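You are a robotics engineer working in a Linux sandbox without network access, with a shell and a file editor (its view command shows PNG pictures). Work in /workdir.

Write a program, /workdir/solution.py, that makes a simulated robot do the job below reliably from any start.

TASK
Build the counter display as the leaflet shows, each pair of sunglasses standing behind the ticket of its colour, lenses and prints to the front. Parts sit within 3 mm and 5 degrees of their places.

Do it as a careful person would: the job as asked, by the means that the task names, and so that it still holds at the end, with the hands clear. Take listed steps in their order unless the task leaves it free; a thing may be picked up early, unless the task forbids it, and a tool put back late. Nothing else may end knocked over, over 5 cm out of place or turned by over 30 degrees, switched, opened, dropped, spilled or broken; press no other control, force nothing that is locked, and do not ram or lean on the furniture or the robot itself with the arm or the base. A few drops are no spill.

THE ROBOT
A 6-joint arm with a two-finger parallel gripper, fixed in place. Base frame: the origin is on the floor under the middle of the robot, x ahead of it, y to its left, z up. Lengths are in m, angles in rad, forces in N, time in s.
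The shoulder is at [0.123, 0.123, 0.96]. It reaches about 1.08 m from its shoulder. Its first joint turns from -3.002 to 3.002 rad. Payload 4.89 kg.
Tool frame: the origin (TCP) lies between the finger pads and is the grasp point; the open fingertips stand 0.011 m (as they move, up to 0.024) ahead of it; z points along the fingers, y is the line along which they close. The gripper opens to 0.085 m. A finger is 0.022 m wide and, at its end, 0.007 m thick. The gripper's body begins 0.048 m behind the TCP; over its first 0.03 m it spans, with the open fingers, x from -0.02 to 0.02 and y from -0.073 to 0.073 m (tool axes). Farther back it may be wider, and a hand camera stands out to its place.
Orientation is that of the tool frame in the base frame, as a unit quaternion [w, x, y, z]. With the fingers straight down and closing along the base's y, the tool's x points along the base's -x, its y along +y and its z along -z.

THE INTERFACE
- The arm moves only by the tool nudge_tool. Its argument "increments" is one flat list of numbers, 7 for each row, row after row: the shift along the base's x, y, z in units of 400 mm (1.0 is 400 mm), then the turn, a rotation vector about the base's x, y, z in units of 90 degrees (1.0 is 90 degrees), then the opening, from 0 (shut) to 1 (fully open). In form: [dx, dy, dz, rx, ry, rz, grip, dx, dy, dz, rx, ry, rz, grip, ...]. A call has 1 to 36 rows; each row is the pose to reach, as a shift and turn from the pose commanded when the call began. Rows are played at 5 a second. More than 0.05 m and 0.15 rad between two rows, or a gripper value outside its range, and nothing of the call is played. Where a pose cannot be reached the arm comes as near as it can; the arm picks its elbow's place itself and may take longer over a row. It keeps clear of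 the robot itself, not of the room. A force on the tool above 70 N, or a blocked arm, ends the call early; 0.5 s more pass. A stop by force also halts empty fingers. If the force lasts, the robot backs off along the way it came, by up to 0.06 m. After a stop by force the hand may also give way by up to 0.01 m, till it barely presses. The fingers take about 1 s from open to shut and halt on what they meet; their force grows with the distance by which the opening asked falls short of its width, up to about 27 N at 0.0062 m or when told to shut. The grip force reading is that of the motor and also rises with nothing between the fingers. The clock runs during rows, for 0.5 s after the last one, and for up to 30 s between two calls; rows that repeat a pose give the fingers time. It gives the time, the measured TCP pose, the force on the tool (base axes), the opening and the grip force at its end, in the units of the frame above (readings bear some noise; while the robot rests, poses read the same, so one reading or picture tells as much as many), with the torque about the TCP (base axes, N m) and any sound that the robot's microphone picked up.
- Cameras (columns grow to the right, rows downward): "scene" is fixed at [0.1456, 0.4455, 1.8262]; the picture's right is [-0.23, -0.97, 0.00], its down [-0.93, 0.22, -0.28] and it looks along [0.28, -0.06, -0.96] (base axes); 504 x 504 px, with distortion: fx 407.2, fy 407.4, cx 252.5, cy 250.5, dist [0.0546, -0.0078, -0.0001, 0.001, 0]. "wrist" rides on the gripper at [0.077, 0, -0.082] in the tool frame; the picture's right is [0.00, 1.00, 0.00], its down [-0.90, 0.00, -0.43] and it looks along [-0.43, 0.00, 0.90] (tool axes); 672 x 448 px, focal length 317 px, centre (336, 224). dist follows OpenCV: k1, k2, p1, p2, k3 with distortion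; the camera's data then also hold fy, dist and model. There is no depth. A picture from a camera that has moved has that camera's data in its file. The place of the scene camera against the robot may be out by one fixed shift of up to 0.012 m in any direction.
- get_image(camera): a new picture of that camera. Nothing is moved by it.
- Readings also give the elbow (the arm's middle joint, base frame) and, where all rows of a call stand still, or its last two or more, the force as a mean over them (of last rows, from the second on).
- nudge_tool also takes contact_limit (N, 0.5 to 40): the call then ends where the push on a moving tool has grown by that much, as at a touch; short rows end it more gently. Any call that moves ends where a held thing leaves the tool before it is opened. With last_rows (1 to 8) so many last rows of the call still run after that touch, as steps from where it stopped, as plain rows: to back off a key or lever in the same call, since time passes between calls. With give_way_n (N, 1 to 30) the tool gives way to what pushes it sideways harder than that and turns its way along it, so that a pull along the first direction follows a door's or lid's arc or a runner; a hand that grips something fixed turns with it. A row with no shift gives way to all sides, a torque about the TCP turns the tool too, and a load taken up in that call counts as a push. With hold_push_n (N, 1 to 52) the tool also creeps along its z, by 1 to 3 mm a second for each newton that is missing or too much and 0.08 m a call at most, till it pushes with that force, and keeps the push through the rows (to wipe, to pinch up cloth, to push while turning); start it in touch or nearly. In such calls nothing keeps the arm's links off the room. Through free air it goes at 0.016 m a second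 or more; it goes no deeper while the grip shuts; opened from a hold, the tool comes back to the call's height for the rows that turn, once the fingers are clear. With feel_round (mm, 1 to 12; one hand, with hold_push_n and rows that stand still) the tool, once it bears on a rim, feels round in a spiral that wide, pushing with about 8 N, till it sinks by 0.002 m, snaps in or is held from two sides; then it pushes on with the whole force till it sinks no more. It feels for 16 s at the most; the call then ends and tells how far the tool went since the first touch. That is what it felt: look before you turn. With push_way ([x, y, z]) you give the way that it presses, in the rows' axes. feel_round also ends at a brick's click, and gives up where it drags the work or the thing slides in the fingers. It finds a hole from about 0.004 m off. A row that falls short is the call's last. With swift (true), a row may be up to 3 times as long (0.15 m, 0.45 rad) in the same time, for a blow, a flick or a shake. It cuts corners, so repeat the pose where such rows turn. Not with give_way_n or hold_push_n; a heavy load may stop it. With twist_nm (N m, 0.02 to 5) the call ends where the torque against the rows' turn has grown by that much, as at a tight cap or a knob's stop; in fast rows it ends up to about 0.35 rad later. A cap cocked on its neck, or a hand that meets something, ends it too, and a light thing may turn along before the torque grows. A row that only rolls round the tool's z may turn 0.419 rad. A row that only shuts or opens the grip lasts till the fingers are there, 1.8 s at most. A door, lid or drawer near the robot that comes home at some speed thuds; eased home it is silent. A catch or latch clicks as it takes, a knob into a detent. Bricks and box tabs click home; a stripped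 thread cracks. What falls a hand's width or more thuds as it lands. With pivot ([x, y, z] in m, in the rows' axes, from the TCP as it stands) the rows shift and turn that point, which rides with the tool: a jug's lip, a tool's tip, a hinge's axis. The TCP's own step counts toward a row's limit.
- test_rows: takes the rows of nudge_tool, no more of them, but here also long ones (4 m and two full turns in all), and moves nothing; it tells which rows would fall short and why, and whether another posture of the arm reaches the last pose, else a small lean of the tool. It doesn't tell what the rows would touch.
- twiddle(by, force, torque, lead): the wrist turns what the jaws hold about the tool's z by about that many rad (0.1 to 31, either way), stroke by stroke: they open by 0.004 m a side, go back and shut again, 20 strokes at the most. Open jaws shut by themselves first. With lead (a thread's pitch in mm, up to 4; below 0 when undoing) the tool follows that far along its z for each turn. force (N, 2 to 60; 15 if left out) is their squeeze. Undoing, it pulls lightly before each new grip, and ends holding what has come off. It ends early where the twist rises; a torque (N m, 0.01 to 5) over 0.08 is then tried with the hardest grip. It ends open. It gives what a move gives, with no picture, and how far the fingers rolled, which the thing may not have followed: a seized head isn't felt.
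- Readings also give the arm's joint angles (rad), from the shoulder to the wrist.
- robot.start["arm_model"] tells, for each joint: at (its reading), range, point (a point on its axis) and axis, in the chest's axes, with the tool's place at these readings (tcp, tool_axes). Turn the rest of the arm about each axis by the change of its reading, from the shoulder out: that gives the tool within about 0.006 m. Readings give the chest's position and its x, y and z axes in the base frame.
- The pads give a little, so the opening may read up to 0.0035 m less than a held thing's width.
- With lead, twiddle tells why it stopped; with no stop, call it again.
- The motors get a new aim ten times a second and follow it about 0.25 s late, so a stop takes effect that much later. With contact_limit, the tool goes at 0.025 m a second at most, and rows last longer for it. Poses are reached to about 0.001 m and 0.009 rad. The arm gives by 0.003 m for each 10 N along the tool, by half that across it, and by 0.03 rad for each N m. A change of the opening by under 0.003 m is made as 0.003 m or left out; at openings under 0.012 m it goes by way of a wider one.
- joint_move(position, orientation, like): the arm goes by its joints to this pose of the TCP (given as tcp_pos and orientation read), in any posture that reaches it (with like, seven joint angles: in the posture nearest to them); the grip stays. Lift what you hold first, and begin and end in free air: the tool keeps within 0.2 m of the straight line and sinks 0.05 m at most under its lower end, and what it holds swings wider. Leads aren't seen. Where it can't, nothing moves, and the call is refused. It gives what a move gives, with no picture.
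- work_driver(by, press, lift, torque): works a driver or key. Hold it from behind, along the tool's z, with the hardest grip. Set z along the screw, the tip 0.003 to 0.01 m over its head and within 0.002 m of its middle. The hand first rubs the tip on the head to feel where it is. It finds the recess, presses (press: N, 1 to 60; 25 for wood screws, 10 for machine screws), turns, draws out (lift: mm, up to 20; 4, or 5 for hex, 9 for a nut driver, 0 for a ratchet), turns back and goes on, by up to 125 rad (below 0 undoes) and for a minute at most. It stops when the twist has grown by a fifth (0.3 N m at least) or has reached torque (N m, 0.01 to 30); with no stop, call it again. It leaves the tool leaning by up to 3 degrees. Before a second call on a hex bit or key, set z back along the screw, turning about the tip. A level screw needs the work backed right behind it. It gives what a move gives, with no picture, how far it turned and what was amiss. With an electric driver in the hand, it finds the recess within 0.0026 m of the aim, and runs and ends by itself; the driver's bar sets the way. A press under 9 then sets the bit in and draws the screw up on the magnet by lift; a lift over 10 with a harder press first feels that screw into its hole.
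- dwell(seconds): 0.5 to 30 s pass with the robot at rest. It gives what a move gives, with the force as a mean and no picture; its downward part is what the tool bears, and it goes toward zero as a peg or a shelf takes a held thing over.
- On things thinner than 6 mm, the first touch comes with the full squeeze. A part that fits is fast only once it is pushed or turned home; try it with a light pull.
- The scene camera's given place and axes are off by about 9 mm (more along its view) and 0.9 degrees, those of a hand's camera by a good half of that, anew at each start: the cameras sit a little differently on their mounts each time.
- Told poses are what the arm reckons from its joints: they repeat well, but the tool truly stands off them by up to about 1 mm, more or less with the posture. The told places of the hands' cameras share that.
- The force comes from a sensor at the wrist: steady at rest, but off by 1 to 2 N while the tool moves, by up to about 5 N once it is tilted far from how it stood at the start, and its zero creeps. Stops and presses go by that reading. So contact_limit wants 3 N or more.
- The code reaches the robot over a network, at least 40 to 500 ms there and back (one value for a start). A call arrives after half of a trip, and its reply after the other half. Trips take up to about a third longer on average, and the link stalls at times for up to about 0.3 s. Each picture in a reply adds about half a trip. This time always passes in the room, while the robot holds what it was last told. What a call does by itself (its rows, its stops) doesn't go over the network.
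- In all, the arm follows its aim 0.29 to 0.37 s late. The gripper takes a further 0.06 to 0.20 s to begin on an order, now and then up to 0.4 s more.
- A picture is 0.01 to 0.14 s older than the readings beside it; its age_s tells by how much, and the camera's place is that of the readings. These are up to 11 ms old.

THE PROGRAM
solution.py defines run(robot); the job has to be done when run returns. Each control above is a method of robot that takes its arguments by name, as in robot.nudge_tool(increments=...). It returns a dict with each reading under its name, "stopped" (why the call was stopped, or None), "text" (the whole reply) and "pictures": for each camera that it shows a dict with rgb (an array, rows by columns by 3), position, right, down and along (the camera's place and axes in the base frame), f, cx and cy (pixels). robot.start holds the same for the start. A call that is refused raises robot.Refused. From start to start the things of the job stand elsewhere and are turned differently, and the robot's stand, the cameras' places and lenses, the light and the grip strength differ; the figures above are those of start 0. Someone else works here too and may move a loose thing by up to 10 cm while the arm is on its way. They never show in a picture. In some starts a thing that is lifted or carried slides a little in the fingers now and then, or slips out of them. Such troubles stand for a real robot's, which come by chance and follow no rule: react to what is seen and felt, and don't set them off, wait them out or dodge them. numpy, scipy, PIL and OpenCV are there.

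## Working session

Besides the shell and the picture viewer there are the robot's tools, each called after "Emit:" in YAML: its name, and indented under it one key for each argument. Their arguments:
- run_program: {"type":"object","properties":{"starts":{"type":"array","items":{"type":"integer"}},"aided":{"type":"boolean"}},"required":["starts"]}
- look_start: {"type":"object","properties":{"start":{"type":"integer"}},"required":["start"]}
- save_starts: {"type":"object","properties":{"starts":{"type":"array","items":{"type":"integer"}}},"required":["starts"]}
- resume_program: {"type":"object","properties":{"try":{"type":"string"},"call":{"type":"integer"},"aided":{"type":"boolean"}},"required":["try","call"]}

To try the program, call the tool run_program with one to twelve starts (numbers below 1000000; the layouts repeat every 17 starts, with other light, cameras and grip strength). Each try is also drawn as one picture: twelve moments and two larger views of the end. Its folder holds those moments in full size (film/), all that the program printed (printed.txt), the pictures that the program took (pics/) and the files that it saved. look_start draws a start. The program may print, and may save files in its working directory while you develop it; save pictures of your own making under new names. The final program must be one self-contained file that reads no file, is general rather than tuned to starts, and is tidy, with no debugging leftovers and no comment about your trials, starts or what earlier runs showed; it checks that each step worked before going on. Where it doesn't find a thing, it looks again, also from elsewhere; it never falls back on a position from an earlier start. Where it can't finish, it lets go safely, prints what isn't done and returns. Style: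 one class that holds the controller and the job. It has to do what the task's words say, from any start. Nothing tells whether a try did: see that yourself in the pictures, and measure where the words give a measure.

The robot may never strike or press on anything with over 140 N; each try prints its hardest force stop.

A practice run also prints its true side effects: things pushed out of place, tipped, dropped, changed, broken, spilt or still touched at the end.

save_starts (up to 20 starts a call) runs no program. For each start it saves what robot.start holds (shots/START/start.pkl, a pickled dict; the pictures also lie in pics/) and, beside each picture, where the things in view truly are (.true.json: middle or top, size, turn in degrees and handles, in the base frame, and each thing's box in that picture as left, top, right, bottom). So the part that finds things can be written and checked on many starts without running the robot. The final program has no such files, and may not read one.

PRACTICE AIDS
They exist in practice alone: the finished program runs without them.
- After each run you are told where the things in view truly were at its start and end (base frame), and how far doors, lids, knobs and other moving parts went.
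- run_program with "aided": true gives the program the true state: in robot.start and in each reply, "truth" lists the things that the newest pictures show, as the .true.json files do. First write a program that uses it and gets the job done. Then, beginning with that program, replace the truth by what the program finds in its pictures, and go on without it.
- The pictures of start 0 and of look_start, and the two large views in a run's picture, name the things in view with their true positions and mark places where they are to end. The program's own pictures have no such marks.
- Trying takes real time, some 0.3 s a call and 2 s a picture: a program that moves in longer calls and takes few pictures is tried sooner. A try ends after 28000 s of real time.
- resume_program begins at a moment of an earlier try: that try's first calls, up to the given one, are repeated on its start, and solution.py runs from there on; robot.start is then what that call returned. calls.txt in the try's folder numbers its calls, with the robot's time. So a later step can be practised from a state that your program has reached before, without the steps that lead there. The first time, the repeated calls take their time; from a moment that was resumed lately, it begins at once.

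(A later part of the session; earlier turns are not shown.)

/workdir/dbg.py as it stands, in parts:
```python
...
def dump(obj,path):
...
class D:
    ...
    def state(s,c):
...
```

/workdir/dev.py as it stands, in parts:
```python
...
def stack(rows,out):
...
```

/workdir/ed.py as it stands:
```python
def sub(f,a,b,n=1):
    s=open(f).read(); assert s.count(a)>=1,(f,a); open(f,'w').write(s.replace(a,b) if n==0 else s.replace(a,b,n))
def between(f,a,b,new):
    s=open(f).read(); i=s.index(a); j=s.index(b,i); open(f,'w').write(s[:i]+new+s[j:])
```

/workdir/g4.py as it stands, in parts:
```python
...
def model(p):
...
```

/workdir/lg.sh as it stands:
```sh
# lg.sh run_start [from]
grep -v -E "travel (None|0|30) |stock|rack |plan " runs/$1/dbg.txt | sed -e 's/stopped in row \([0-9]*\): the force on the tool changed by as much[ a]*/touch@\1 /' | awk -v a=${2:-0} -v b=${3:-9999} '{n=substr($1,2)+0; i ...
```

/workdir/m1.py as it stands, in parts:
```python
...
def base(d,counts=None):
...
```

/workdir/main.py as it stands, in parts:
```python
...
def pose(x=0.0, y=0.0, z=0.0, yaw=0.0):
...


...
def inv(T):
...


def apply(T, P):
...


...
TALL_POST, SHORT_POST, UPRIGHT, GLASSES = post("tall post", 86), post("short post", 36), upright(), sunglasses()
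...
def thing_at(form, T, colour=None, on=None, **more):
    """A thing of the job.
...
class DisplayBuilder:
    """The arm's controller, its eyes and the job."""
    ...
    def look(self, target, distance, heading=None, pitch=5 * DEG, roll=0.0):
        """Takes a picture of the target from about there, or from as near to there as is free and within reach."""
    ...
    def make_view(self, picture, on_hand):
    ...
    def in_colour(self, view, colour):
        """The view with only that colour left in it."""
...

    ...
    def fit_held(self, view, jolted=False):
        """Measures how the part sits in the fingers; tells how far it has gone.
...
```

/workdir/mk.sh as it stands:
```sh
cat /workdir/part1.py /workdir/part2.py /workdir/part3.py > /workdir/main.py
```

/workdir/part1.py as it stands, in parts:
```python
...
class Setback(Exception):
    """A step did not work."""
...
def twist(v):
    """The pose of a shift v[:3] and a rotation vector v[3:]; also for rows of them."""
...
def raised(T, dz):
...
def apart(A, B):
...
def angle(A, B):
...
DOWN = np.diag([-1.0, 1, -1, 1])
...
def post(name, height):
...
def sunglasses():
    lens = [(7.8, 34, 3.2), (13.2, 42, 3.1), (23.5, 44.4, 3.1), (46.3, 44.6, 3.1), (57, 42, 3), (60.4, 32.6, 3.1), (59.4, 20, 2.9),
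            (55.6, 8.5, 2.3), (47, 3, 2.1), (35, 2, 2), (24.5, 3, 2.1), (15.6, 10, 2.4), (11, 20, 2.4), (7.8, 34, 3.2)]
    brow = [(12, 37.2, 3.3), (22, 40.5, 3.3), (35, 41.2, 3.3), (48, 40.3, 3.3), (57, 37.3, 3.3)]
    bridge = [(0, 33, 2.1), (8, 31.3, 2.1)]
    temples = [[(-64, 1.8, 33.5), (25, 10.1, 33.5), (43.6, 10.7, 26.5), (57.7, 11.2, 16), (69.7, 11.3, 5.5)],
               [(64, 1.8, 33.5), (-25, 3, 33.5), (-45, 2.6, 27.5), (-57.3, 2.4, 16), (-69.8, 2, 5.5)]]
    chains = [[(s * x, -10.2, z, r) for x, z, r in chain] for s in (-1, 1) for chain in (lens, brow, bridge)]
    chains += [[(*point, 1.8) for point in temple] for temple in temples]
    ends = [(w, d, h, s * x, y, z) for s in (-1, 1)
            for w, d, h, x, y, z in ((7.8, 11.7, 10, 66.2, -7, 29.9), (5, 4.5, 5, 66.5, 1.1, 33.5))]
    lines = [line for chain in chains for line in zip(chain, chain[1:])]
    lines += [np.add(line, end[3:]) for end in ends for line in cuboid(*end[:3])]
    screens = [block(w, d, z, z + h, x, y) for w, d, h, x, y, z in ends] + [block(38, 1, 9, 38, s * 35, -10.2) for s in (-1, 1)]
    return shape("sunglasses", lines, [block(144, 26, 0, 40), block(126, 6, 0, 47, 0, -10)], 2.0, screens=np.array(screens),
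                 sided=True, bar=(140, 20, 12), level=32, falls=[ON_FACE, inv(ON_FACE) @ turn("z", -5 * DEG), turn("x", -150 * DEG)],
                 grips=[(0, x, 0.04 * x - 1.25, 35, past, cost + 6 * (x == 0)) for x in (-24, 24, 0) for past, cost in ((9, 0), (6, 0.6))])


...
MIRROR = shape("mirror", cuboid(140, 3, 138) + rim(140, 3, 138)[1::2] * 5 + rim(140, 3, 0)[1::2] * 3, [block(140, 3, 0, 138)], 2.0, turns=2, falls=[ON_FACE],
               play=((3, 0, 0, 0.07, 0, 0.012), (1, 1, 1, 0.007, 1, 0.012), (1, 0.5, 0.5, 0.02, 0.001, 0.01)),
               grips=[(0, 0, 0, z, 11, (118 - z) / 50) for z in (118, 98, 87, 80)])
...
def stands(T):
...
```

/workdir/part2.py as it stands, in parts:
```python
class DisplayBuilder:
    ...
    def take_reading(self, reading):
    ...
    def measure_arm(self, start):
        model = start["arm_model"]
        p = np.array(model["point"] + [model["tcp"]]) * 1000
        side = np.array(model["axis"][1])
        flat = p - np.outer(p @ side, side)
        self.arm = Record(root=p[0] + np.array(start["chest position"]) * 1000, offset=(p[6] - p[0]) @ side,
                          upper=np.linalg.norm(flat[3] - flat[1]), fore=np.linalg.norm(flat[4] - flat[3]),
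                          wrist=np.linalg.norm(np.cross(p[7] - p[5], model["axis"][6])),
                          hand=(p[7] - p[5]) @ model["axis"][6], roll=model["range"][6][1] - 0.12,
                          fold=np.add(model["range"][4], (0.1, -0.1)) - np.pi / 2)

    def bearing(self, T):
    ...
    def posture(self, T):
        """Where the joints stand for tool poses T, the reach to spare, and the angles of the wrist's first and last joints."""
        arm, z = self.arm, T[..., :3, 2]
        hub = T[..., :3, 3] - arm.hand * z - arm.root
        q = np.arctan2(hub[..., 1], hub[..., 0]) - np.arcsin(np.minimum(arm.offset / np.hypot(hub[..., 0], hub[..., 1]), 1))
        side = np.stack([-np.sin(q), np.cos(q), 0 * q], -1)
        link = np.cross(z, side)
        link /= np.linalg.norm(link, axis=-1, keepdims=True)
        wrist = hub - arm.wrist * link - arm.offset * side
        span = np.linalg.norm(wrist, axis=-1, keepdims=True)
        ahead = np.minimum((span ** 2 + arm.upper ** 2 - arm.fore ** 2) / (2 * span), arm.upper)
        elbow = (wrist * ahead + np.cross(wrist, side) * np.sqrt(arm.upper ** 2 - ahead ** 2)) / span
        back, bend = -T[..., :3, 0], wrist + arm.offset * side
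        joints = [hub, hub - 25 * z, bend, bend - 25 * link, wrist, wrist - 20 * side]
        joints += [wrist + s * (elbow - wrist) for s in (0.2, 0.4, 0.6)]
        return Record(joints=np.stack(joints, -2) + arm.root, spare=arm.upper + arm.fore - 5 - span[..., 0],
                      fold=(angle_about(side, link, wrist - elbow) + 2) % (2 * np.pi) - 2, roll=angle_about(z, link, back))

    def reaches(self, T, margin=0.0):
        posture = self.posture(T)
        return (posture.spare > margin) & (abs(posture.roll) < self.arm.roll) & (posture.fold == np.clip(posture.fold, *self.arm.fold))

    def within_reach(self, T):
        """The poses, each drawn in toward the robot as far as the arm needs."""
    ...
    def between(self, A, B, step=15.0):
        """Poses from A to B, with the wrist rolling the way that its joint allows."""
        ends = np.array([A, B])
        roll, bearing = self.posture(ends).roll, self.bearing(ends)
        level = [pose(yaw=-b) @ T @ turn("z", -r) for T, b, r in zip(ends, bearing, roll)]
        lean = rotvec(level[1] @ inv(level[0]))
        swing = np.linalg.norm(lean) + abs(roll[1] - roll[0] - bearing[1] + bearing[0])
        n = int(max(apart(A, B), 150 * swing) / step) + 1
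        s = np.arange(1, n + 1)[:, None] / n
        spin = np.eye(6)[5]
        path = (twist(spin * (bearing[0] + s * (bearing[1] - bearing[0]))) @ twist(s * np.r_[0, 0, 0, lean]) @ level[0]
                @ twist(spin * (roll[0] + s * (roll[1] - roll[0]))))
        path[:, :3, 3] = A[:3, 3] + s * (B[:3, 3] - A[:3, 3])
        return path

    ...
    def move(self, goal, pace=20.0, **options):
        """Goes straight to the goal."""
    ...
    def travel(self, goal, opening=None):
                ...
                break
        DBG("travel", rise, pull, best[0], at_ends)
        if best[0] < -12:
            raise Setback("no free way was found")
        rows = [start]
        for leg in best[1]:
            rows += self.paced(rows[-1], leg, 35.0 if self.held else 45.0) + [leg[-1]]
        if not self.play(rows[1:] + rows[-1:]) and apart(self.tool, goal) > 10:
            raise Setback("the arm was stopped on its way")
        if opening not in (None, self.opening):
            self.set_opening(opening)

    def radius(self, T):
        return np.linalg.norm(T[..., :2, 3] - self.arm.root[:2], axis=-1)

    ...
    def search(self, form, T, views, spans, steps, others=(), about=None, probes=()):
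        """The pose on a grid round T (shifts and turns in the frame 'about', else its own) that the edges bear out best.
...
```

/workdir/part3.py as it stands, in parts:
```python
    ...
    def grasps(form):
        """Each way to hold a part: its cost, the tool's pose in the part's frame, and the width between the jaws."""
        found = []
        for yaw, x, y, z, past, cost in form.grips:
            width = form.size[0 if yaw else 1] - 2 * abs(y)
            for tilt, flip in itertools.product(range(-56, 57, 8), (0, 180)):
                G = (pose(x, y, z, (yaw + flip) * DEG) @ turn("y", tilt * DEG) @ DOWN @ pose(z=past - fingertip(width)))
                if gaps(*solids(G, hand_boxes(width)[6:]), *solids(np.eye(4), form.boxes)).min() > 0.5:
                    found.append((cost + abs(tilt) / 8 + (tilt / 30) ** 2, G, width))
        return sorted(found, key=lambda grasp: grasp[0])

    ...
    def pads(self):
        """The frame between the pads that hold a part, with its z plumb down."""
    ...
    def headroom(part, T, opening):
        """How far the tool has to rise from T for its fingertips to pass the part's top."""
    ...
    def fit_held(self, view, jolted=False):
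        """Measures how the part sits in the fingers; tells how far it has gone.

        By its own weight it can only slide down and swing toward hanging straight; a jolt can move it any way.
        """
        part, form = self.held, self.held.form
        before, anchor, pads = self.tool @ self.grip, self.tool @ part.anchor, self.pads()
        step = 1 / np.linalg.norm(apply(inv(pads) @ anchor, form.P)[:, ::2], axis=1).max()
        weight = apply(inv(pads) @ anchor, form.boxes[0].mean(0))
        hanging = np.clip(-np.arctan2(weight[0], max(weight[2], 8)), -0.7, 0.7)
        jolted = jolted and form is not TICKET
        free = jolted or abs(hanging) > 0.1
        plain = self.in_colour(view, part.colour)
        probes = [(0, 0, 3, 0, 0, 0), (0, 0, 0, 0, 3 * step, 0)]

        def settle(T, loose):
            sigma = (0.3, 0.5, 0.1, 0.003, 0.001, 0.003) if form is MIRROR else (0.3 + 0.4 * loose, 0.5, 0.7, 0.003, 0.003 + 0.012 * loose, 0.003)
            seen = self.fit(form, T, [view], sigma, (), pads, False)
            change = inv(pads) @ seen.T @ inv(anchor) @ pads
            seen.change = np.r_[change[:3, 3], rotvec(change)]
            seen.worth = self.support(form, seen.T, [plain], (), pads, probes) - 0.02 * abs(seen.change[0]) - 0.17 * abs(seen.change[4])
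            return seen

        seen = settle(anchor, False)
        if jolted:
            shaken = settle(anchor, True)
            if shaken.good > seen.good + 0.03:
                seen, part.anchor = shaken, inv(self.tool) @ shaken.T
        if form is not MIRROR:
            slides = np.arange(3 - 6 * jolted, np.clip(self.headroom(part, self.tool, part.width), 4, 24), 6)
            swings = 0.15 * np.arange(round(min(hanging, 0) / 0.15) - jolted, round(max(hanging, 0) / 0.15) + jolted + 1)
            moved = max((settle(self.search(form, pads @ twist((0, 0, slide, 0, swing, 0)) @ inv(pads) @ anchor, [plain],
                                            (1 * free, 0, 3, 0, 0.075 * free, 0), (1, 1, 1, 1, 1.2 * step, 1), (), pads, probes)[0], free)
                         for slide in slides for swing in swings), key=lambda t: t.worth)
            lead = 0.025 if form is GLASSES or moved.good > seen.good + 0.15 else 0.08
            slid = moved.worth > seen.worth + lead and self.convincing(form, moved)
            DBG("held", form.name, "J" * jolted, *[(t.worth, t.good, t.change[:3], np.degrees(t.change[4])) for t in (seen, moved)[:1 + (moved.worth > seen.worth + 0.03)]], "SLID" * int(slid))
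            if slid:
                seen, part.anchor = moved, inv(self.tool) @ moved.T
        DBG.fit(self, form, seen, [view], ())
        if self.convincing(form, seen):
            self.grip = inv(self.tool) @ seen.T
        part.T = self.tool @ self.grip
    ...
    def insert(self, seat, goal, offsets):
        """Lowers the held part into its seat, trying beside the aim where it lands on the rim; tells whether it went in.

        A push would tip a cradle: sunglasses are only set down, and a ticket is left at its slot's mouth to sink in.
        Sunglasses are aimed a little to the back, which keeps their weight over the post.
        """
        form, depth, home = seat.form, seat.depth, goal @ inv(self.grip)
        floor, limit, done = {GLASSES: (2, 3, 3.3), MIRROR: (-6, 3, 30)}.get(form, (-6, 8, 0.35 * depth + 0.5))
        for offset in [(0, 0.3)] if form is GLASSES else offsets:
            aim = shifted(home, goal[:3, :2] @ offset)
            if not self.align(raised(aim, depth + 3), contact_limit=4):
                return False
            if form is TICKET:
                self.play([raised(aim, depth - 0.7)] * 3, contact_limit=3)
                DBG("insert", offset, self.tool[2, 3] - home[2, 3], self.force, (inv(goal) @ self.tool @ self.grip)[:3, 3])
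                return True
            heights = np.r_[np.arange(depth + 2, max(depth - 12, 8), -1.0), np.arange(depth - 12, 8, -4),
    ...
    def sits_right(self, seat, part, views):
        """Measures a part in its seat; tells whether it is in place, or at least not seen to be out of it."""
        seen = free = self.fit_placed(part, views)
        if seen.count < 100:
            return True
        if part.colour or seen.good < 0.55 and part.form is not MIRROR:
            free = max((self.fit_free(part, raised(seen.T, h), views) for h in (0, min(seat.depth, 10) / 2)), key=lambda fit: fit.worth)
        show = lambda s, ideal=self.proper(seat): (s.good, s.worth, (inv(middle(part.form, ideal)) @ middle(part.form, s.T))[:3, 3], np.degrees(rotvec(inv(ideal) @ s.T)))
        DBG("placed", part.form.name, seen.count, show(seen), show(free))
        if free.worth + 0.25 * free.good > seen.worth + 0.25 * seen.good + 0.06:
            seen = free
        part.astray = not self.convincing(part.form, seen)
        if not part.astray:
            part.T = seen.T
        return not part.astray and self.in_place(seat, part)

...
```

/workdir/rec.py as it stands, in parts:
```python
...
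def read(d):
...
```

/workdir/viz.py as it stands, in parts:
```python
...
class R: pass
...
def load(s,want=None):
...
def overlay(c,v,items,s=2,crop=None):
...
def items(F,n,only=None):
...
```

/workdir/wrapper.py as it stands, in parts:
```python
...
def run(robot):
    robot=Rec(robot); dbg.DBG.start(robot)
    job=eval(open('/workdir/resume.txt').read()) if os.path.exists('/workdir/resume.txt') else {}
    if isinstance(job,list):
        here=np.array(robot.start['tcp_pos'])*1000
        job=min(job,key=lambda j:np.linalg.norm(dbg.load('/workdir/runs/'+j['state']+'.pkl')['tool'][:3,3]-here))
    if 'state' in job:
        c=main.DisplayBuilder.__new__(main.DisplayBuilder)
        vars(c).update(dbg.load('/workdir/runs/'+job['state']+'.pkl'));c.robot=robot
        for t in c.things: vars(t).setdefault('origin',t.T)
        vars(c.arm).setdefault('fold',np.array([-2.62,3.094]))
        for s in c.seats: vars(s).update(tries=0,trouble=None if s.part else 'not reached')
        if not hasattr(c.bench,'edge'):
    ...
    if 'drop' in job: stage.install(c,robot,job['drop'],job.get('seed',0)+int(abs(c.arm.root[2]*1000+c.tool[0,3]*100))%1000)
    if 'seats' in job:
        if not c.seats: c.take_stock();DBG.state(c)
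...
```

```bash
cd /workdir && python3 - <<'EOF'
import glob,re,collections
seen=collections.defaultdict(set);mv=collections.defaultdict(set);starts=set()
for d in glob.glob('runs/*_start*'):
    try: t=open(d+'/dbg.txt').read()
    except Exception: continue
    if 'stock' not in t or 'STAGE' in t: continue
    s=int(d.split('start')[1]);
    if '===== header' in t: starts.add(s)
    for m in re.finditer(r'SETBACK the ([a-z ]+) left the fingers',t): seen[m.group(1)].add(s)
    for m in re.finditer(r'SETBACK the ([a-z ]+) is no longer',t): mv[m.group(1)].add(s)
print(len(starts));print({k:sorted(v) for k,v in seen.items()});print({k:sorted(v) for k,v in mv.items()})
EOF
cat rp.py
```

```text
56
{'tall post': [36, 56, 64, 68, 70, 78, 79, 91, 93], 'sunglasses': [41, 54, 62, 68, 69, 70, 78, 79, 80, 93], 'cradle': [61, 69, 70, 78, 79, 80, 89, 91, 97], 'ticket': [34, 35, 36, 37, 64, 65, 68, 69, 70, 76, 78, 79, 80, 83, 85, 91], 'header': [54, 65, 80], 'short post': [56, 62, 68, 69, 70, 83], 'upright': [68, 69, 70, 78, 81]}
{'cradle': [42, 56, 77, 78, 91, 93, 96, 97], 'sunglasses': [51, 53, 63, 66, 72, 86, 88, 98], 'short post': [34, 67, 83], 'header': [65]}
# rp.py runs... : replay stock-taking from the log, print margins of the finds
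import sys,glob,pickle,time,numpy as np,main,dbg
from main import *
class Replay:
    class Refused(Exception): pass
    def __init__(s,d):
        s.f=open(d+'/log.pkl','rb');s.start=pickle.load(s.f)[2];s.last=s.start;s.n=0
    def next_picture(s):
        while True:
            a,k,r=pickle.load(s.f);s.n+=1
            if a=='get_image': return r
            s.last=r
class C(DisplayBuilder):
    def travel(s,*a,**k): pass
    def move(s,*a,**k): return True
    def look(s,*a,**k):
        r=s.robot.next_picture();s.take_reading(s.robot.last)
        return s.make_view(r['pictures']['wrist'],True)
def replay(d,cls=C):
    c=cls(Replay(d));c.take_stock();return c
if __name__=='__main__':
    class D(C):
        def find(s,form,views,frame,size,count,colour=None,others=()):
            found=[]
            for T,score in s.bars(form,views,[s.tone(v,colour or form.tone) for v in views],frame,size,count+8):
                if score>0.15 and len(found)<count+2 and not any(overlap(form,T,o) for o in others):
                    seen=s.refine(form,T,s.best_views(views,form,T),colour,others)
                    if form.name in WATCH: print('   ',form.name,(inv(frame)@seen.T)[:2,3].round(),'score %.2f good %.2f n %d'%(score,seen.good,seen.count))
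                    if s.convincing(form,seen): found.append(thing_at(form,seen.T,colour,worth=seen.good*score))
            kept=[]
            for t in sorted(found,key=lambda t:-t.worth):
                if not any(overlap(form,t.T,o) for o in kept): kept.append(t)
            return kept[:count]
    WATCH=sys.argv[1].split(',')
    for d in [d for a in sys.argv[2:] for d in sorted(glob.glob('runs/'+a+'*'))]:
        print(d);replay(d,D)
```

```bash
cd /workdir && cat > hg.py <<'EOF'
# hg.py runs : collect episodes of held sunglasses with truth
from viz import *
E=[]
for d in [d for a in sys.argv[1:] for d in sorted(glob.glob('runs/'+a+'*'))]:
    eps=[];on=False
    for l in open(d+'/dbg.txt'):
        w=l.split()
        if len(w)<2: continue
        if w[1]=='=====': on=w[2]=='sunglasses';col=w[3] if on else None;cur=None
        if on and w[1]=='NOTE' and 'stand' in l: on=False
        if on and w[1]=='gripped': width=float(w[3])
        if on and w[1]=='anchor': cur=[(int(w[0][1:]),False)];eps.append((col,width,cur))
        if on and w[1]=='held' and cur: cur.append((int(w[0][1:]),w[3]=='J'))
    if not eps: continue
    c,V,F,L=load(d,{n for _,_,e in eps for n,_ in e[:6]})
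    for col,width,e in eps:
        f=[f for f in F if f['n']==e[0][0] and f['form']=='sunglasses'][-1];seq=[]
        for n,j in e[:6]:
            tr=L[n][2].get('truth') or [];tr=tr['things'] if isinstance(tr,dict) else tr
            t=[t for t in tr if t['name']==col+' sunglasses']
            seq.append((n,j,L[n][2]['pictures']['wrist'],V[n].tool,np.array(t[0]['centre'])*1000 if t else None,t[0].get('tilt',0) if t else 0))
        E.append(dict(run=d[5:],col=col,width=width,T=f['T'],eye=f['eye'],cast=c.cast,seq=seq))
    start={k:v for k,v in L[0][2].items() if k!='pictures'}
pickle.dump((start,E),open('hg.pkl','wb'));print(len(E))
EOF
python3 hg.py 044 039_start81 039_start85 039_start88 036_start76 && cat > hg2.py <<'EOF'
from viz import *
import time
start,E=pickle.load(open('hg.pkl','rb'));r=R();r.start=start;c=DisplayBuilder(r);c.table=740.
class Q:
    def __call__(s,*a): pass
    def __getattr__(s,k): return lambda *a,**k:None
main.DBG=Q();t0=time.time();N=0;errs=[]
for e in E[int(sys.argv[1])::2]:
    c.eye,c.cast,c.gap=e['eye'],e['cast'],e['width'];part=thing_at(GLASSES,e['T'],e['col']);part.width=e['width']
    c.tool=e['seq'][0][3].copy();c.grip=part.anchor=inv(c.tool)@e['T'];c.held=part;out=[];big=False
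    e0=apply(inv(part.T),e['seq'][0][4])-(0,0,23.7) if e['seq'][0][4] is not None else np.zeros(3)
    for n,j,pic,tool,tr,tilt in e['seq'][1:]:
        c.tool=tool.copy();v=c.make_view(pic,True);m=c.fit_held(v,j);N+=1
        if tr is None: continue
        err=apply(inv(part.T),tr)-(0,0,23.7);errs.append(err);my=np.degrees(np.arccos(part.T[2,2]))
        out.append('%d m%.1f e(%.1f %.1f) t%.0f/%.0f'%(n,m,err[0],err[2],my,tilt));big|=m>2 or np.hypot(err[0],err[2])>2.2 or abs(my-tilt)>1.6
    if big: print(e['run'],e['col'],' | '.join(out),flush=True)
print(N,(time.time()-t0)/N,np.mean(errs,0),np.std(errs,0))
EOF
(python3 hg2.py 0 > o0.txt & python3 hg2.py 1 > o1.txt; wait); cat o0.txt o1.txt | cut -c1-220
```

```text
65
044_start92 yellow 491 m0.6 e(-0.3 -0.2) t0/0 | 493 m3.1 e(-0.1 -1.2) t2/0 | 495 m0.1 e(0.0 -1.0) t2/0
044_start97 pink 558 m0.6 e(3.3 -1.6) t1/0 | 560 m0.1 e(3.0 -0.8) t0/0 | 562 m0.3 e(2.9 -1.1) t0/1
039_start81 blue 646 m0.4 e(2.3 -1.2) t0/0 | 648 m0.2 e(2.1 -1.0) t0/0 | 650 m0.3 e(2.4 -1.1) t0/0
039_start85 yellow 548 m0.7 e(0.1 -0.7) t0/0 | 550 m4.5 e(2.4 -1.8) t3/2 | 552 m0.2 e(2.2 -2.0) t0/5 | 560 m1.4 e(2.3 -1.7) t1/5 | 562 m0.1 e(1.7 -2.1) t1/5
036_start76 blue 469 m0.4 e(-0.2 -0.0) t0/0 | 471 m1.3 e(4.8 -2.3) t0/3 | 473 m13.4 e(4.8 7.1) t4/3
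101 1.3985509589166925 [ 0.67  0.   -0.36] [1.18 0.47 1.1 ]
044_start89 yellow 495 m0.6 e(0.3 1.2) t0/1 | 497 m9.4 e(3.5 -2.9) t6/3 | 499 m0.6 e(3.5 -3.3) t0/8 | 505 m0.3 e(4.0 -3.4) t0/8 | 507 m2.5 e(3.0 -4.3) t1/8
044_start94 yellow 475 m11.2 e(0.9 5.3) t5/0 | 477 m0.7 e(5.0 4.3) t5/3 | 479 m0.1 e(4.7 5.2) t5/3
044_start97 pink 533 m0.5 e(-0.7 -0.9) t0/0 | 536 m1.8 e(3.8 -2.3) t0/2 | 538 m0.6 e(3.2 -1.3) t2/4
039_start81 blue 620 m0.2 e(0.6 -0.2) t0/0 | 622 m7.6 e(4.1 1.1) t3/4 | 624 m0.2 e(4.0 0.7) t3/4
96 1.4248367125789325 [ 0.85 -0.06 -0.27] [1.33 0.42 1.38]
```

```bash
cd /workdir && cp part1.py p1_v11.py && cp part2.py p2_v11.py && cp part3.py p3_v11.py && cat > e.py <<'EOF'
from ed import *
sub('part3.py','''        By its own weight it can only slide down and swing toward hanging straight; a jolt can move it any way.
''','''        By its own weight it can only slide down and swing toward hanging straight; a jolt can move it any way.
        Sunglasses form a wedge between the pads, and slide along their length instead.
''')
sub('part3.py','''        probes = [(0, 0, 3, 0, 0, 0), (0, 0, 0, 0, 3 * step, 0)]
''','''        wedged = form is GLASSES and stands(anchor)
        way, across = (np.eye(6)[0] * np.sign(pads[:3, 0] @ anchor[:3, 0]), np.eye(6)[2]) if wedged else np.eye(6)[[2, 0]]
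        swing = np.eye(6)[4]
        probes = [3 * way, 3 * step * swing]
''')
sub('part3.py','''            sigma = (0.3, 0.5, 0.1, 0.003, 0.001, 0.003) if form is MIRROR else (0.3 + 0.4 * loose, 0.5, 0.7, 0.003, 0.003 + 0.012 * loose, 0.003)
''','''            sigma = np.add((0.1, 0.5, 0.1, 0.003, 0.001, 0.003), 0.2 * across)
            if form is not MIRROR:
                sigma += 0.6 * abs(way) + 0.002 * swing + loose * (0.4 * across + 0.012 * swing)
''')
sub('part3.py','''- 0.02 * abs(seen.change[0]) - 0.17 * abs(seen.change[4])''','''- abs(seen.change) @ (0.02 * across + 0.17 * swing)''')
between('part3.py','''            slides = np.arange(3 - 6 * jolted''','''            lead = 0.025''','''            slides = np.arange(3 - 6 * jolted, 10 if wedged else np.clip(self.headroom(part, self.tool, part.width), 4, 24), 6)
            swings = 0.15 * np.arange(round(min(hanging, 0) / 0.15) - jolted, round(max(hanging, 0) / 0.15) + jolted + 1)
            starts = [pads @ twist(slide * way + by * swing) @ inv(pads) @ anchor for slide in slides for by in swings]
            spans, steps = 3 * abs(way) + free * (across + 0.075 * swing), (1, 1, 1, 1, 1.2 * step, 1)
            moved = max((settle(self.search(form, T, [plain], spans, steps, (), pads, probes)[0], free) for T in starts),
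                        key=lambda t: t.worth)
''')
EOF
python3 e.py && sh mk.sh && (python3 hg2.py 0 > o0.txt & python3 hg2.py 1 > o1.txt; wait); cat o0.txt o1.txt | cut -c1-220
```

```text
044_start97 pink 558 m0.8 e(3.5 -1.6) t1/0 | 560 m1.0 e(4.0 -1.1) t0/0 | 562 m0.5 e(4.3 -1.5) t0/1
039_start81 blue 646 m0.4 e(2.3 -1.2) t0/0 | 648 m0.2 e(2.1 -0.9) t0/0 | 650 m1.1 e(1.4 -0.6) t0/0
039_start85 yellow 548 m0.7 e(0.1 -0.6) t0/0 | 550 m5.0 e(2.5 -1.9) t3/2 | 552 m7.7 e(0.6 -0.5) t4/5 | 560 m0.2 e(0.9 -0.5) t4/5 | 562 m0.8 e(0.2 -0.9) t5/5
036_start76 blue 469 m0.4 e(-0.2 -0.0) t0/0 | 471 m5.5 e(0.8 -1.0) t1/3 | 473 m0.3 e(1.0 -0.8) t1/3
101 1.1722609052563657 [ 0.53  0.01 -0.32] [1.03 0.46 0.59]
044_start89 yellow 495 m0.6 e(0.3 1.2) t0/1 | 497 m13.2 e(-4.4 -2.5) t6/3 | 499 m0.7 e(-4.5 -2.7) t0/8 | 505 m1.8 e(-3.8 -3.1) t1/8 | 507 m0.4 e(-3.8 -2.7) t1/8
044_start92 pink 514 m0.9 e(1.8 -0.7) t0/0 | 516 m0.4 e(1.8 -0.3) t0/0 | 518 m0.4 e(2.3 -0.7) t0/0
044_start94 yellow 475 m0.3 e(0.1 0.1) t0/0 | 477 m6.9 e(-0.9 0.1) t2/3 | 479 m0.5 e(-1.0 0.8) t2/3
044_start97 pink 533 m0.4 e(-0.8 -0.8) t0/0 | 536 m10.1 e(-4.3 -1.1) t3/2 | 538 m1.0 e(-4.6 -0.7) t5/4
039_start81 blue 620 m0.2 e(0.7 -0.2) t0/0 | 622 m8.3 e(2.1 -0.1) t3/4 | 624 m0.5 e(1.7 -0.3) t3/4
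039_start85 yellow 584 m0.5 e(1.2 -1.0) t2/3 | 586 m0.3 e(0.9 -0.6) t0/0 | 588 m5.5 e(-3.5 -0.4) t2/0
96 1.2074247971177101 [ 0.   -0.05 -0.41] [1.49 0.43 0.74]
```

```bash
cd /workdir && cat > hg3.py <<'EOF'
from viz import *
start,E=pickle.load(open('hg.pkl','rb'));r=R();r.start=start;c=DisplayBuilder(r);c.table=740.
class Q:
    def __call__(s,*a): pass
    def __getattr__(s,k): return lambda *a,**k:None
main.DBG=Q();want={int(a.split('/')[1]):a.split('/')[0] for a in sys.argv[1:]};ims=[]
for e in E:
    for n,j,pic,tool,tr,tilt in e['seq']:
        if n in want and e['run'].endswith(want[n]):
            c.eye,c.cast,c.gap=e['eye'],e['cast'],e['width'];part=thing_at(GLASSES,e['T'],e['col']);part.width=e['width'];c.held=part
            c.grip=inv(e['seq'][0][3])@e['T'];c.tool=tool.copy();v=c.make_view(pic,True);T=c.tool@c.grip;pl=c.in_colour(v,e['col']);pads=c.pads();s=np.sign(pads[:3,0]@T[:3,0])
            print(e['run'],n,'truth',(apply(inv(T),tr)-(0,0,23.7)).round(1),tilt)
            for name,vs in(('plain',[pl]),('full',[v])):
                row=[]
                for x in range(-2,9):
                    U,w=c.search(GLASSES,T@pose(x),vs,(0,0,1,0,0.06,0),(1,1,1,1,0.012,1),(),pads,[(3,0,0,0,0,0)]);row.append('%.2f'%w)
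                print('  ',name,*row)
            v.n=n;ims.append(overlay(c,v,[(GLASSES,T,[])],2,20))
stack([[i] for i in ims[:4]],'v/a.png')
EOF
python3 hg3.py 97/558 81/646 92/514 89/497 97/536 94/475 85/588
```

```text
044_start89 497 truth [ 3.2  0.6 -0.2] 3
   plain 0.13 0.20 0.23 0.23 0.21 0.20 0.19 0.18 0.17 0.22 0.23
   full 0.31 0.40 0.47 0.47 0.48 0.49 0.42 0.39 0.30 0.39 0.39
044_start92 514 truth [ 1.1 -0.3 -0.4] 0
   plain 0.45 0.45 0.41 0.31 0.42 0.42 0.31 0.27 0.25 0.24 0.19
   full 0.56 0.56 0.55 0.48 0.50 0.45 0.45 0.38 0.39 0.37 0.34
044_start94 475 truth [-0.   0.1  0.3] 0
   plain 0.32 0.36 0.36 0.36 0.32 0.27 0.27 0.25 0.23 0.22 0.22
   full 0.46 0.51 0.54 0.51 0.48 0.44 0.42 0.42 0.37 0.40 0.40
044_start97 536 truth [ 4.  -0.4 -1.7] 2
   plain 0.10 0.12 0.15 0.17 0.13 0.13 0.22 0.17 0.15 0.16 0.19
   full 0.29 0.33 0.33 0.38 0.31 0.34 0.42 0.31 0.31 0.28 0.30
044_start97 558 truth [ 3.1  0.2 -1.3] 0
   plain 0.31 0.33 0.39 0.39 0.32 0.33 0.31 0.28 0.29 0.27 0.22
   full 0.54 0.57 0.55 0.52 0.48 0.50 0.51 0.42 0.41 0.40 0.37
039_start81 646 truth [ 2.   0.5 -1.1] 0
   plain 0.46 0.40 0.47 0.45 0.48 0.38 0.32 0.35 0.27 0.28 0.27
   full 0.64 0.62 0.70 0.62 0.68 0.57 0.51 0.49 0.46 0.41 0.43
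039_start85 588 truth [ 0.8 -0.   0.3] 0
   plain 0.40 0.39 0.29 0.23 0.34 0.24 0.26 0.29 0.26 0.25 0.23
   full 0.61 0.64 0.55 0.52 0.61 0.47 0.46 0.47 0.49 0.45 0.47
```

```bash
cd /workdir && sed -i 's/10 if wedged else np.clip/4 if wedged else np.clip/' part3.py && sh mk.sh && (python3 hg2.py 0 > o0.txt & python3 hg2.py 1 > o1.txt; wait); cat o0.txt o1.txt | cut -c1-220
```

```text
044_start97 pink 558 m0.8 e(3.5 -1.6) t1/0 | 560 m1.0 e(4.0 -1.1) t0/0 | 562 m0.5 e(4.3 -1.5) t0/1
039_start81 blue 646 m0.4 e(2.3 -1.2) t0/0 | 648 m0.2 e(2.1 -0.9) t0/0 | 650 m1.1 e(1.4 -0.6) t0/0
039_start85 yellow 548 m0.7 e(0.1 -0.6) t0/0 | 550 m5.0 e(2.5 -1.9) t3/2 | 552 m7.7 e(0.6 -0.5) t4/5 | 560 m0.2 e(0.9 -0.5) t4/5 | 562 m0.8 e(0.2 -0.9) t5/5
036_start76 blue 469 m0.4 e(-0.2 -0.0) t0/0 | 471 m5.5 e(0.8 -1.0) t1/3 | 473 m0.3 e(1.0 -0.8) t1/3
101 0.7568228315598894 [ 0.53  0.01 -0.32] [1.03 0.46 0.59]
044_start89 yellow 495 m0.6 e(0.3 1.2) t0/1 | 497 m10.5 e(1.4 -4.0) t5/3 | 499 m0.5 e(1.4 -4.5) t0/8 | 505 m4.1 e(4.3 -4.1) t2/8 | 507 m1.6 e(4.2 -3.2) t1/8
044_start92 pink 514 m0.9 e(1.8 -0.7) t0/0 | 516 m0.4 e(1.8 -0.3) t0/0 | 518 m0.4 e(2.3 -0.7) t0/0
044_start94 yellow 475 m0.3 e(0.1 0.1) t0/0 | 477 m6.9 e(-0.9 0.1) t2/3 | 479 m0.5 e(-1.0 0.8) t2/3
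044_start97 pink 533 m0.4 e(-0.8 -0.8) t0/0 | 536 m1.9 e(3.4 -1.8) t0/2 | 538 m4.7 e(-0.0 -0.2) t4/4
039_start81 blue 620 m0.2 e(0.7 -0.2) t0/0 | 622 m8.3 e(2.1 -0.1) t3/4 | 624 m0.5 e(1.7 -0.3) t3/4
039_start85 yellow 584 m0.5 e(1.2 -1.0) t2/3 | 586 m0.3 e(0.9 -0.6) t0/0 | 588 m12.0 e(1.6 3.5) t7/0
96 0.7743715693553289 [ 0.57 -0.05 -0.43] [1.03 0.43 1.06]
```

```bash
cd /workdir && cat > e.py <<'EOF'
from ed import *
sub('part3.py','''            swings = 0.15 * np.arange(round(min(hanging, 0) / 0.15) - jolted, round(max(hanging, 0) / 0.15) + jolted + 1)
''','''            swings = np.copysign(free, hanging) * np.arange(0.06 - 0.3 * jolted, free * abs(hanging) + 0.1 + 0.15 * jolted, 0.15)
''')
EOF
python3 e.py && sh mk.sh && (python3 hg2.py 0 > o0.txt & python3 hg2.py 1 > o1.txt; wait); cat o0.txt o1.txt | cut -c1-220
```

```text
044_start97 pink 558 m0.8 e(3.5 -1.6) t1/0 | 560 m0.2 e(3.4 -0.9) t0/0 | 562 m0.5 e(2.9 -1.0) t0/1
039_start81 blue 646 m0.5 e(2.4 -1.2) t0/0 | 648 m0.2 e(2.2 -1.0) t0/0 | 650 m0.3 e(2.4 -1.1) t0/0
039_start85 yellow 548 m0.7 e(0.1 -0.6) t0/0 | 550 m2.9 e(1.6 -1.2) t1/2 | 552 m1.8 e(1.1 -0.8) t3/5 | 560 m0.2 e(1.4 -0.8) t3/5 | 562 m0.1 e(0.9 -1.3) t3/5
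036_start76 blue 469 m0.4 e(-0.2 -0.0) t0/0 | 471 m1.3 e(4.7 -2.1) t0/3 | 473 m6.5 e(0.6 -0.6) t2/3
101 0.6270455818365116 [ 0.56  0.01 -0.32] [1.06 0.46 0.6 ]
044_start89 yellow 495 m0.6 e(0.3 1.2) t0/1 | 497 m5.0 e(0.1 -2.4) t1/3 | 499 m0.8 e(0.1 -2.7) t4/8 | 505 m8.7 e(3.0 -4.5) t1/8 | 507 m0.2 e(3.0 -4.0) t1/8
044_start94 yellow 475 m0.3 e(0.1 0.1) t0/0 | 477 m6.8 e(-0.9 0.0) t2/3 | 479 m0.5 e(-1.3 0.7) t2/3
044_start97 pink 533 m0.4 e(-0.8 -0.8) t0/0 | 536 m1.9 e(3.4 -1.8) t0/2 | 538 m1.2 e(3.9 -1.4) t2/4
039_start81 blue 620 m0.2 e(0.7 -0.2) t0/0 | 622 m9.0 e(1.0 -0.6) t4/4 | 624 m0.3 e(1.0 -0.7) t4/4
96 0.639324796696504 [ 0.52 -0.04 -0.48] [0.99 0.44 0.89]
```

```bash
cd /workdir && cat > e.py <<'EOF'
from ed import *
sub('part2.py','''        """Where the joints stand for tool poses T, the reach to spare, and the angles of the wrist's first and last joints."""
''','''        """Where the joints stand for tool poses T, the reach to spare, and the wrist's state.

        fold, roll: the angles of its first and last joints. bent: the sine of the middle one's, which must not vanish.
        """
''')
sub('part2.py','''        link /= np.linalg.norm(link, axis=-1, keepdims=True)
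''','''        bent = np.linalg.norm(link, axis=-1)
        link /= bent[..., None]
''')
sub('part2.py','''spare=arm.upper + arm.fore - 5 - span[..., 0],
''','''spare=arm.upper + arm.fore - 5 - span[..., 0], bent=bent,
''')
sub('part2.py','''        return (posture.spare > margin) & (abs(posture.roll) < self.arm.roll) & (posture.fold == np.clip(posture.fold, *self.arm.fold))
''','''        return ((posture.spare > margin) & (posture.bent > 0.42) & (abs(posture.roll) < self.arm.roll)
                & (posture.fold == np.clip(posture.fold, *self.arm.fold)))
''')
sub('part2.py','''        roll, bearing = self.posture(ends).roll, self.bearing(ends)
''','''        roll, bearing = self.posture(ends).roll * (apart(A, B) > 100 or angle(A, B) > 0.1), self.bearing(ends)
''')
sub('part2.py','''            raise Setback("the arm was stopped on its way")
''','''            if "out of reach" in self.reading["text"]:
                self.untangle()
            raise Setback("the arm was stopped on its way")
''')
sub('part2.py','''    def radius(self, T):''','''    def untangle(self):
        """Rises into free air and goes by the joints to a posture like the first one."""
        self.move(raised(self.tool, max(self.table + 350 - self.tool[2, 3], 0)), 8.0, contact_limit=8)
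        goal = self.within_reach(pose(*self.tool[:3, 3], self.bearing(self.tool)) @ DOWN)
        if goal[2, 3] > self.table + 300:
            with contextlib.suppress(self.robot.Refused):
                self.take_reading(self.robot.joint_move(position=(goal[:3, 3] / 1000).tolist(), like=self.arm.rest,
                                                        orientation=np.roll(Rotation.from_matrix(goal[:3, :3]).as_quat(), 1).tolist()))

    def radius(self, T):''')
sub('part2.py','''np.add(model["range"][4], (0.1, -0.1)) - np.pi / 2)''','''np.add(model["range"][4], (0.1, -0.1)) - np.pi / 2, rest=list(model["at"]))''')
sub('part1.py','''grips=[(0, x, 0.04 * x - 1.25, 35, past, cost + 6 * (x == 0)) for x in (-24, 24, 0) for past, cost in ((9, 0), (6, 0.6))])''',
'''grips=[(1.5 * (x <= 0), x, 0.04 * x - 1.25, 35, past, cost + 6 * (x == 0))
                        for x in (-24, 24, 0) for past, cost in ((9, 0), (6, 0.6))])''')
sub('part3.py','form.size[0 if yaw else 1]','form.size[0 if yaw == 90 else 1]')
sub('part3.py','''        for offset in [(0, 0.3)] if form is GLASSES else offsets:''','''        for offset in [(0, 0.1)] if form is GLASSES else np.multiply(offsets, (1.5 if form is MIRROR else 1, 1)):''')
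sub('part3.py','''        Sunglasses are aimed a little to the back, which keeps their weight over the post.
''','''        The mirror shows little of where it is along its width, so it is tried farther to the sides.
''')
sub('part3.py','''        if seen.count < 100:''','''        if seen.count < (200 if part.form is MIRROR else 100):''')
EOF
python3 e.py && sed -i 's/for offset in \[(0, 0.1)\] if form is GLASSES/for offset in [(0, 0)] if form is GLASSES/' part3.py && sh mk.sh && python3 - <<'EOF'
import rec
L=rec.read('runs/044_start93');m=L[0][2]['arm_model'];print(m['at'],L[0][2].keys())
EOF
cat q1.py | head -30; cat rec.py
```

```text
[0.90024, -0.09512, 0.0, 2.02685, 1.93156, 1.57097, 0.90024] dict_keys(['stopped', 'text', 'time_s', 'tcp_pos', 'orientation', 'ft_force', 'torque', 'finger_gap', 'gripper_force', 'joint angles', 'elbow', 'chest position', 'chest axes', 'truth', 'pictures', 'arm_model'])
from viz import *
import dbg
def restore(path):
    c=DisplayBuilder.__new__(DisplayBuilder);vars(c).update(dbg.load(path));vars(c.arm).setdefault('fold',np.array([-2.62,3.094]));return c
if __name__=='__main__':
    c=restore('runs/010_start36/state95.pkl');part=[t for t in c.things if t.form is MIRROR][0];seat=c.seats[2]
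    print(c.radius(part.T),part.T)
    for cost,G,w in c.grasps(MIRROR)[:40]:
        goal=c.base.T@seat.at
        print('%.1f'%cost,G[:3,3],'%.0f'%np.degrees(np.arccos(-G[2,2])),[ (round(float(c.posture(T).spare)),round(float(c.posture(T).roll),1)) for T in (part.T@G,raised(part.T@G,48),raised(goal@G,158),raised(goal@pose(yaw=np.pi)@G,158))],
          c.approach_cost(part.T@G,w+14,part,[part.on],48),[c.approach_cost(goal@pose(yaw=y)@G,w+7,part,[c.base],158) for y in (0,np.pi)])
import pickle,sys
class Rec:
    def __init__(s,robot): s._r=robot; s.start=robot.start; s.Refused=robot.Refused; s.f=open('log.pkl','wb'); pickle.dump(('start',{},robot.start),s.f); s.n=0
    def __getattr__(s,name):
        def call(**kw):
            r=getattr(s._r,name)(**kw); s.n+=1; pickle.dump((name,kw,r),s.f); s.f.flush(); return r
        return call
def read(d):
    f=open(d+'/log.pkl','rb');out=[]
    while True:
        try: out.append(pickle.load(f))
        except EOFError: return out
```

```bash
cd /workdir && sed -i "s/        vars(c.arm).setdefault('fold'/        vars(c.arm).setdefault('rest',[0.9,-0.095,0.0,2.03,1.93,1.571,0.9]);vars(c.arm).setdefault('fold'/" wrapper.py && cp wrapper.py solution.py && echo "[dict(state='044_start93/state667'),dict(state='044_start93/state699',seats=[])]" > resume.txt && python3 - <<'EOF'
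s=open('/workdir/wrapper.py').read()
s=s.replace("    if 'seats' in job:","    if 'do' in job: exec(job['do'])\n    if 'seats' in job:")
open('/workdir/wrapper.py','w').write(s);open('/workdir/solution.py','w').write(s)
open('/workdir/resume.txt','w').write('''[dict(state='044_start93/state667'),dict(state='044_start93/state699',seats=[],do="""
for _ in range(2):
    try: c.look(c.base.T[:3,3],320);DBG('looked',c.reading['joint angles'])
    except Setback as s: DBG('SETBACK',s,c.reading['joint angles'],c.tool[:3,3])
""")]''')
EOF
```

```text
(no output)
```

Emit:
resume_program:
  try: "044_start93"
  call: 667
  aided: true

```text
start 93: the program ran to its end; ended at 1587 s after 73 calls; force stops 0; side effects: none; picture: runs/045_start93/film.png
truly, at the start (base frame, m): display base middle [0.503, 0.61, 0.751], turned -39.0 degrees; short post middle [0.642, 0.199, 0.763], turned -84.0 degrees; display cradle middle [0.158, 0.661, 0.751], turned -49.0 degrees; blue ticket middle [0.373, 0.398, 0.757], turned -47.0 degrees; blue sunglasses middle [0.707, 0.374, 0.764], turned -48.0 degrees; short post middle [0.508, 0.401, 0.763], turned -69.0 degrees; display cradle middle [0.211, 0.731, 0.751], turned -49.0 degrees; yellow ticket middle [0.332, 0.442, 0.757], turned -47.0 degrees; yellow sunglasses middle [0.823, 0.453, 0.764], turned -40.0 degrees; tall post middle [0.843, 0.233, 0.794], turned -40.0 degrees; display cradle middle [0.281, 0.806, 0.751], turned -44.0 degrees; pink ticket middle [0.291, 0.486, 0.757], turned -47.0 degrees; pink sunglasses middle [0.559, 0.267, 0.764], turned 160.0 degrees; tall post middle [0.876, 0.271, 0.794], turned -40.0 degrees; display cradle middle [0.392, 0.893, 0.751], turned 74.0 degrees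; green ticket middle [0.413, 0.353, 0.757], turned -47.0 degrees
truly, at the end (base frame, m): display base middle [0.503, 0.61, 0.751], turned -39.0 degrees; display cradle middle [0.529, 0.509, 0.793], turned -40.0 degrees; blue ticket middle [0.386, 0.602, 0.809], turned -39.0 degrees; blue sunglasses middle [0.402, 0.622, 0.822], turned -41.0 degrees; display cradle middle [0.575, 0.564, 0.843], turned -39.0 degrees; yellow ticket middle [0.517, 0.494, 0.809], turned -40.0 degrees; yellow sunglasses middle [0.534, 0.515, 0.822], turned -41.0 degrees; tall post middle [0.447, 0.676, 0.794], turned -39.0 degrees; display cradle middle [0.398, 0.617, 0.793], turned -39.0 degrees; pink ticket middle [0.431, 0.657, 0.859], turned -39.0 degrees; pink sunglasses middle [0.448, 0.678, 0.872], turned -41.0 degrees; tall post middle [0.579, 0.569, 0.794], turned 51.0 degrees; display cradle middle [0.443, 0.672, 0.843], turned -39.0 degrees; green ticket middle [0.563, 0.549, 0.859], turned -39.0 degrees; green sunglasses middle [0.579, 0.569, 0.872], turned -40.0 degrees; grooved upright middle [0.492, 0.715, 0.829], turned -39.0 degrees
```

Emit:
resume_program:
  try: "044_start93"
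  call: 699
  aided: true

```text
start 93: the program ran to its end; ended at 1517 s after 6 calls; force stops 1, the hardest at 72 N; side effects: none; picture: runs/046_start93/film.png
truly, at the start (base frame, m): display base middle [0.503, 0.61, 0.751], turned -39.0 degrees; short post middle [0.642, 0.199, 0.763], turned -84.0 degrees; display cradle middle [0.158, 0.661, 0.751], turned -49.0 degrees; blue ticket middle [0.373, 0.398, 0.757], turned -47.0 degrees; blue sunglasses middle [0.707, 0.374, 0.764], turned -48.0 degrees; short post middle [0.508, 0.401, 0.763], turned -69.0 degrees; display cradle middle [0.211, 0.731, 0.751], turned -49.0 degrees; yellow ticket middle [0.332, 0.442, 0.757], turned -47.0 degrees; yellow sunglasses middle [0.823, 0.453, 0.764], turned -40.0 degrees; tall post middle [0.843, 0.233, 0.794], turned -40.0 degrees; display cradle middle [0.281, 0.806, 0.751], turned -44.0 degrees; pink ticket middle [0.291, 0.486, 0.757], turned -47.0 degrees; pink sunglasses middle [0.559, 0.267, 0.764], turned 160.0 degrees; tall post middle [0.876, 0.271, 0.794], turned -40.0 degrees; display cradle middle [0.392, 0.893, 0.751], turned 74.0 degrees; green ticket middle [0.413, 0.353, 0.757], turned -47.0 degrees
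truly, at the end (base frame, m): display base middle [0.503, 0.61, 0.751], turned -39.0 degrees; display cradle middle [0.529, 0.509, 0.793], turned -40.0 degrees; blue ticket middle [0.386, 0.602, 0.809], turned -39.0 degrees; blue sunglasses middle [0.402, 0.622, 0.822], turned -41.0 degrees; display cradle middle [0.575, 0.564, 0.843], turned -39.0 degrees; yellow ticket middle [0.517, 0.494, 0.809], turned -40.0 degrees; yellow sunglasses middle [0.534, 0.515, 0.822], turned -41.0 degrees; display cradle middle [0.398, 0.617, 0.793], turned -39.0 degrees; pink ticket middle [0.431, 0.657, 0.859], turned -39.0 degrees; pink sunglasses middle [0.448, 0.678, 0.872], turned -41.0 degrees; display cradle middle [0.443, 0.672, 0.843], turned -39.0 degrees; green ticket middle [0.563, 0.549, 0.859], turned -39.0 degrees; green sunglasses middle [0.579, 0.259, 0.75], turned 162.0 degrees; grooved upright middle [0.492, 0.715, 0.829], turned -39.0 degrees; grooved upright middle [0.608, 0.62, 0.829], turned -39.0 degrees; acrylic mirror middle [0.551, 0.667, 0.831], turned 141.0 degrees
```

```bash
cd /workdir && sh lg.sh 045_start93 | grep -v -E "align|placed (cradle|ticket|up|head|tall|short)" | cut -c1-170 | head -40; sh lg.sh 046_start93 | cut -c1-200 | head; rm resume.txt
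```

```text
#7 base 0.84 505 [-0.30 0.86 -0.06] 0.05
#7 placed sunglasses 1717 (0.66 0.46 [-0.25 1.37 -0.18] [-1.04 -0.08 -1.86]) (0.66 0.46 [-0.20 1.35 0.12] [-0.92 -0.22 -1.85])
#7 placed sunglasses 1695 (0.68 0.43 [-0.12 1.21 -0.27] [-0.71 -0.05 -1.92]) (0.68 0.44 [-0.11 1.21 -0.37] [-0.88 -0.04 -1.91])
#7 placed sunglasses 1398 (0.53 0.42 [0.12 1.60 -0.03] [-0.66 -0.21 -1.64]) (0.51 0.42 [0.12 1.74 0.19] [0.19 -0.23 -1.61])
#7 ===== sunglasses green [85.0 16.0 108.0]
#14 NOTE recover (0.50 0.47 1819 None [16.8 -53.9 -10.0] [0.00 1.00 -0.00]) (0.47 0.42 1813 None [17.2 -53.5 -9.19] [-0.00 1.00 0.00]) (0.39 0.33 1200 None [15.9 -54.6 -1
#20 NOTE recover (0.53 0.43 2039 None [0.12 -0.20 0.57] [-0.00 1.00 -0.00]) (0.53 0.43 2040 None [0.11 -0.20 0.59] [-0.00 1.00 -0.00]) (0.51 0.40 2024 None [0.28 -0.04 1.
#20 NOTE stand up 16.4 [-0.00 0.00 1.00] [-320.2 -233.4] [[0.00 -1.00 -0.00] [0.00 20.4 33.5]]
#20 grasp 2.45 [0.00 20.4 33.5] 90.0 24.0
#22 pregrasp 0.62 552 [-0.52 -0.12 -0.04] [-0.00 0.05 -0.00]
#25 gripped 6.40 6.00 [2.50 1.10 -1.70] [-0.01 0.08 0.25]
#26 anchor 0.55 423 [0.53 0.01 -0.11] 0.02
#28 held sunglasses  (0.31 0.54 [-0.07 0.00 0.47] 0.05) 
#28 travel 70 0 8.93 [24.3 26.9]
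#31 held sunglasses  (0.27 0.60 [0.31 0.48 -0.08] 0.10) 
#32   move touch@19 [0.12 -0.30 7.20] gap 6.40 F [-0.80 1.90 -0.30] ()
#32 rested [-0.80 1.90 -0.30] [-0.18 -0.08 1.33]
#35 ===== sunglasses green [85.0 16.0 108.0]
#42 NOTE recover (0.76 0.55 2071 None [0.69 0.43 0.09] [-0.00 -0.00 1.00]) (0.76 0.55 2071 None [0.69 0.42 0.09] [-0.00 -0.00 1.00]) (0.77 0.50 2079 None [0.72 0.46 0.13]
#42 grasp 10.5 [31.3 -0.29 51.5] 24.0 47.4
#44 pregrasp 0.86 647 [-0.59 0.70 0.12] [0.00 0.00 -0.11]
#47 gripped 25.2 25.4 [2.40 -1.00 -1.70] [-0.15 -0.05 -0.47]
#48 anchor 0.69 529 [-0.61 0.61 0.09] -0.14
#50 held sunglasses  (0.31 0.71 [0.19 -0.02 -0.30] 0.01) (0.40 0.76 [1.16 -0.01 -1.19] 0.35) SLID
#50 travel 120 0 1.50 [23.9 11.4]
#53 held sunglasses  (0.33 0.67 [-0.39 0.10 0.16] 0.01) 
#55 held sunglasses  (0.35 0.70 [-0.11 0.07 0.05] 0.07) 
#55 base 1.00 40 [-0.64 -0.18 0.28] 0.04
#55 carrier cradle 0.81 253 [-0.37 0.07 0.69] [0.26 -0.00 -0.11]
#61 insert (0 0) 2.07 [0.90 2.20 -1.80] [0.06 -0.33 2.07]
#67 base 0.90 140 [-0.27 -0.41 0.50] 0.01
#67 placed sunglasses 1106 (0.77 0.48 [0.15 0.78 -0.09] [-0.81 0.07 -0.47]) (0.78 0.49 [0.15 0.75 -0.08] [-0.97 0.14 -0.44])
#73 base 0.80 500 [0.09 0.29 -0.43] 0.02
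#73 placed sunglasses 1714 (0.69 0.45 [-0.26 1.29 -0.40] [-0.88 0.06 -1.71]) (0.67 0.46 [-0.24 1.29 -0.22] [-0.79 0.02 -1.70])
#73 placed sunglasses 1695 (0.68 0.43 [-0.15 1.23 -0.37] [-0.55 -0.01 -1.89]) (0.68 0.43 [-0.12 1.27 -0.45] [-0.49 -0.10 -1.92])
#73 placed sunglasses 1405 (0.52 0.41 [0.03 1.57 0.01] [-0.82 -0.21 -1.61]) (0.49 0.42 [0.06 2.84 0.49] [2.53 -0.20 -1.81])
#73 placed sunglasses 1166 (0.57 0.43 [0.67 0.92 -0.30] [-0.95 0.13 -0.54]) (0.56 0.44 [0.02 1.08 0.50] [0.65 0.50 -0.89])
#2   move None [85.3 -484.6 0.08] gap 85.2 F [-1.30 2.70 -1.30] (out of reach, approached as far as the arm can: row 6 (row 6: the arm can't take that pose)
#4 SETBACK the arm was stopped on its way (-0.00 -0.01 0.00 1.72 1.71 1.57 -0.27) [543.0 133.2 1089.9]
#6 looked (0.93 0.61 0.00 1.30 2.00 1.92 -1.59)
```

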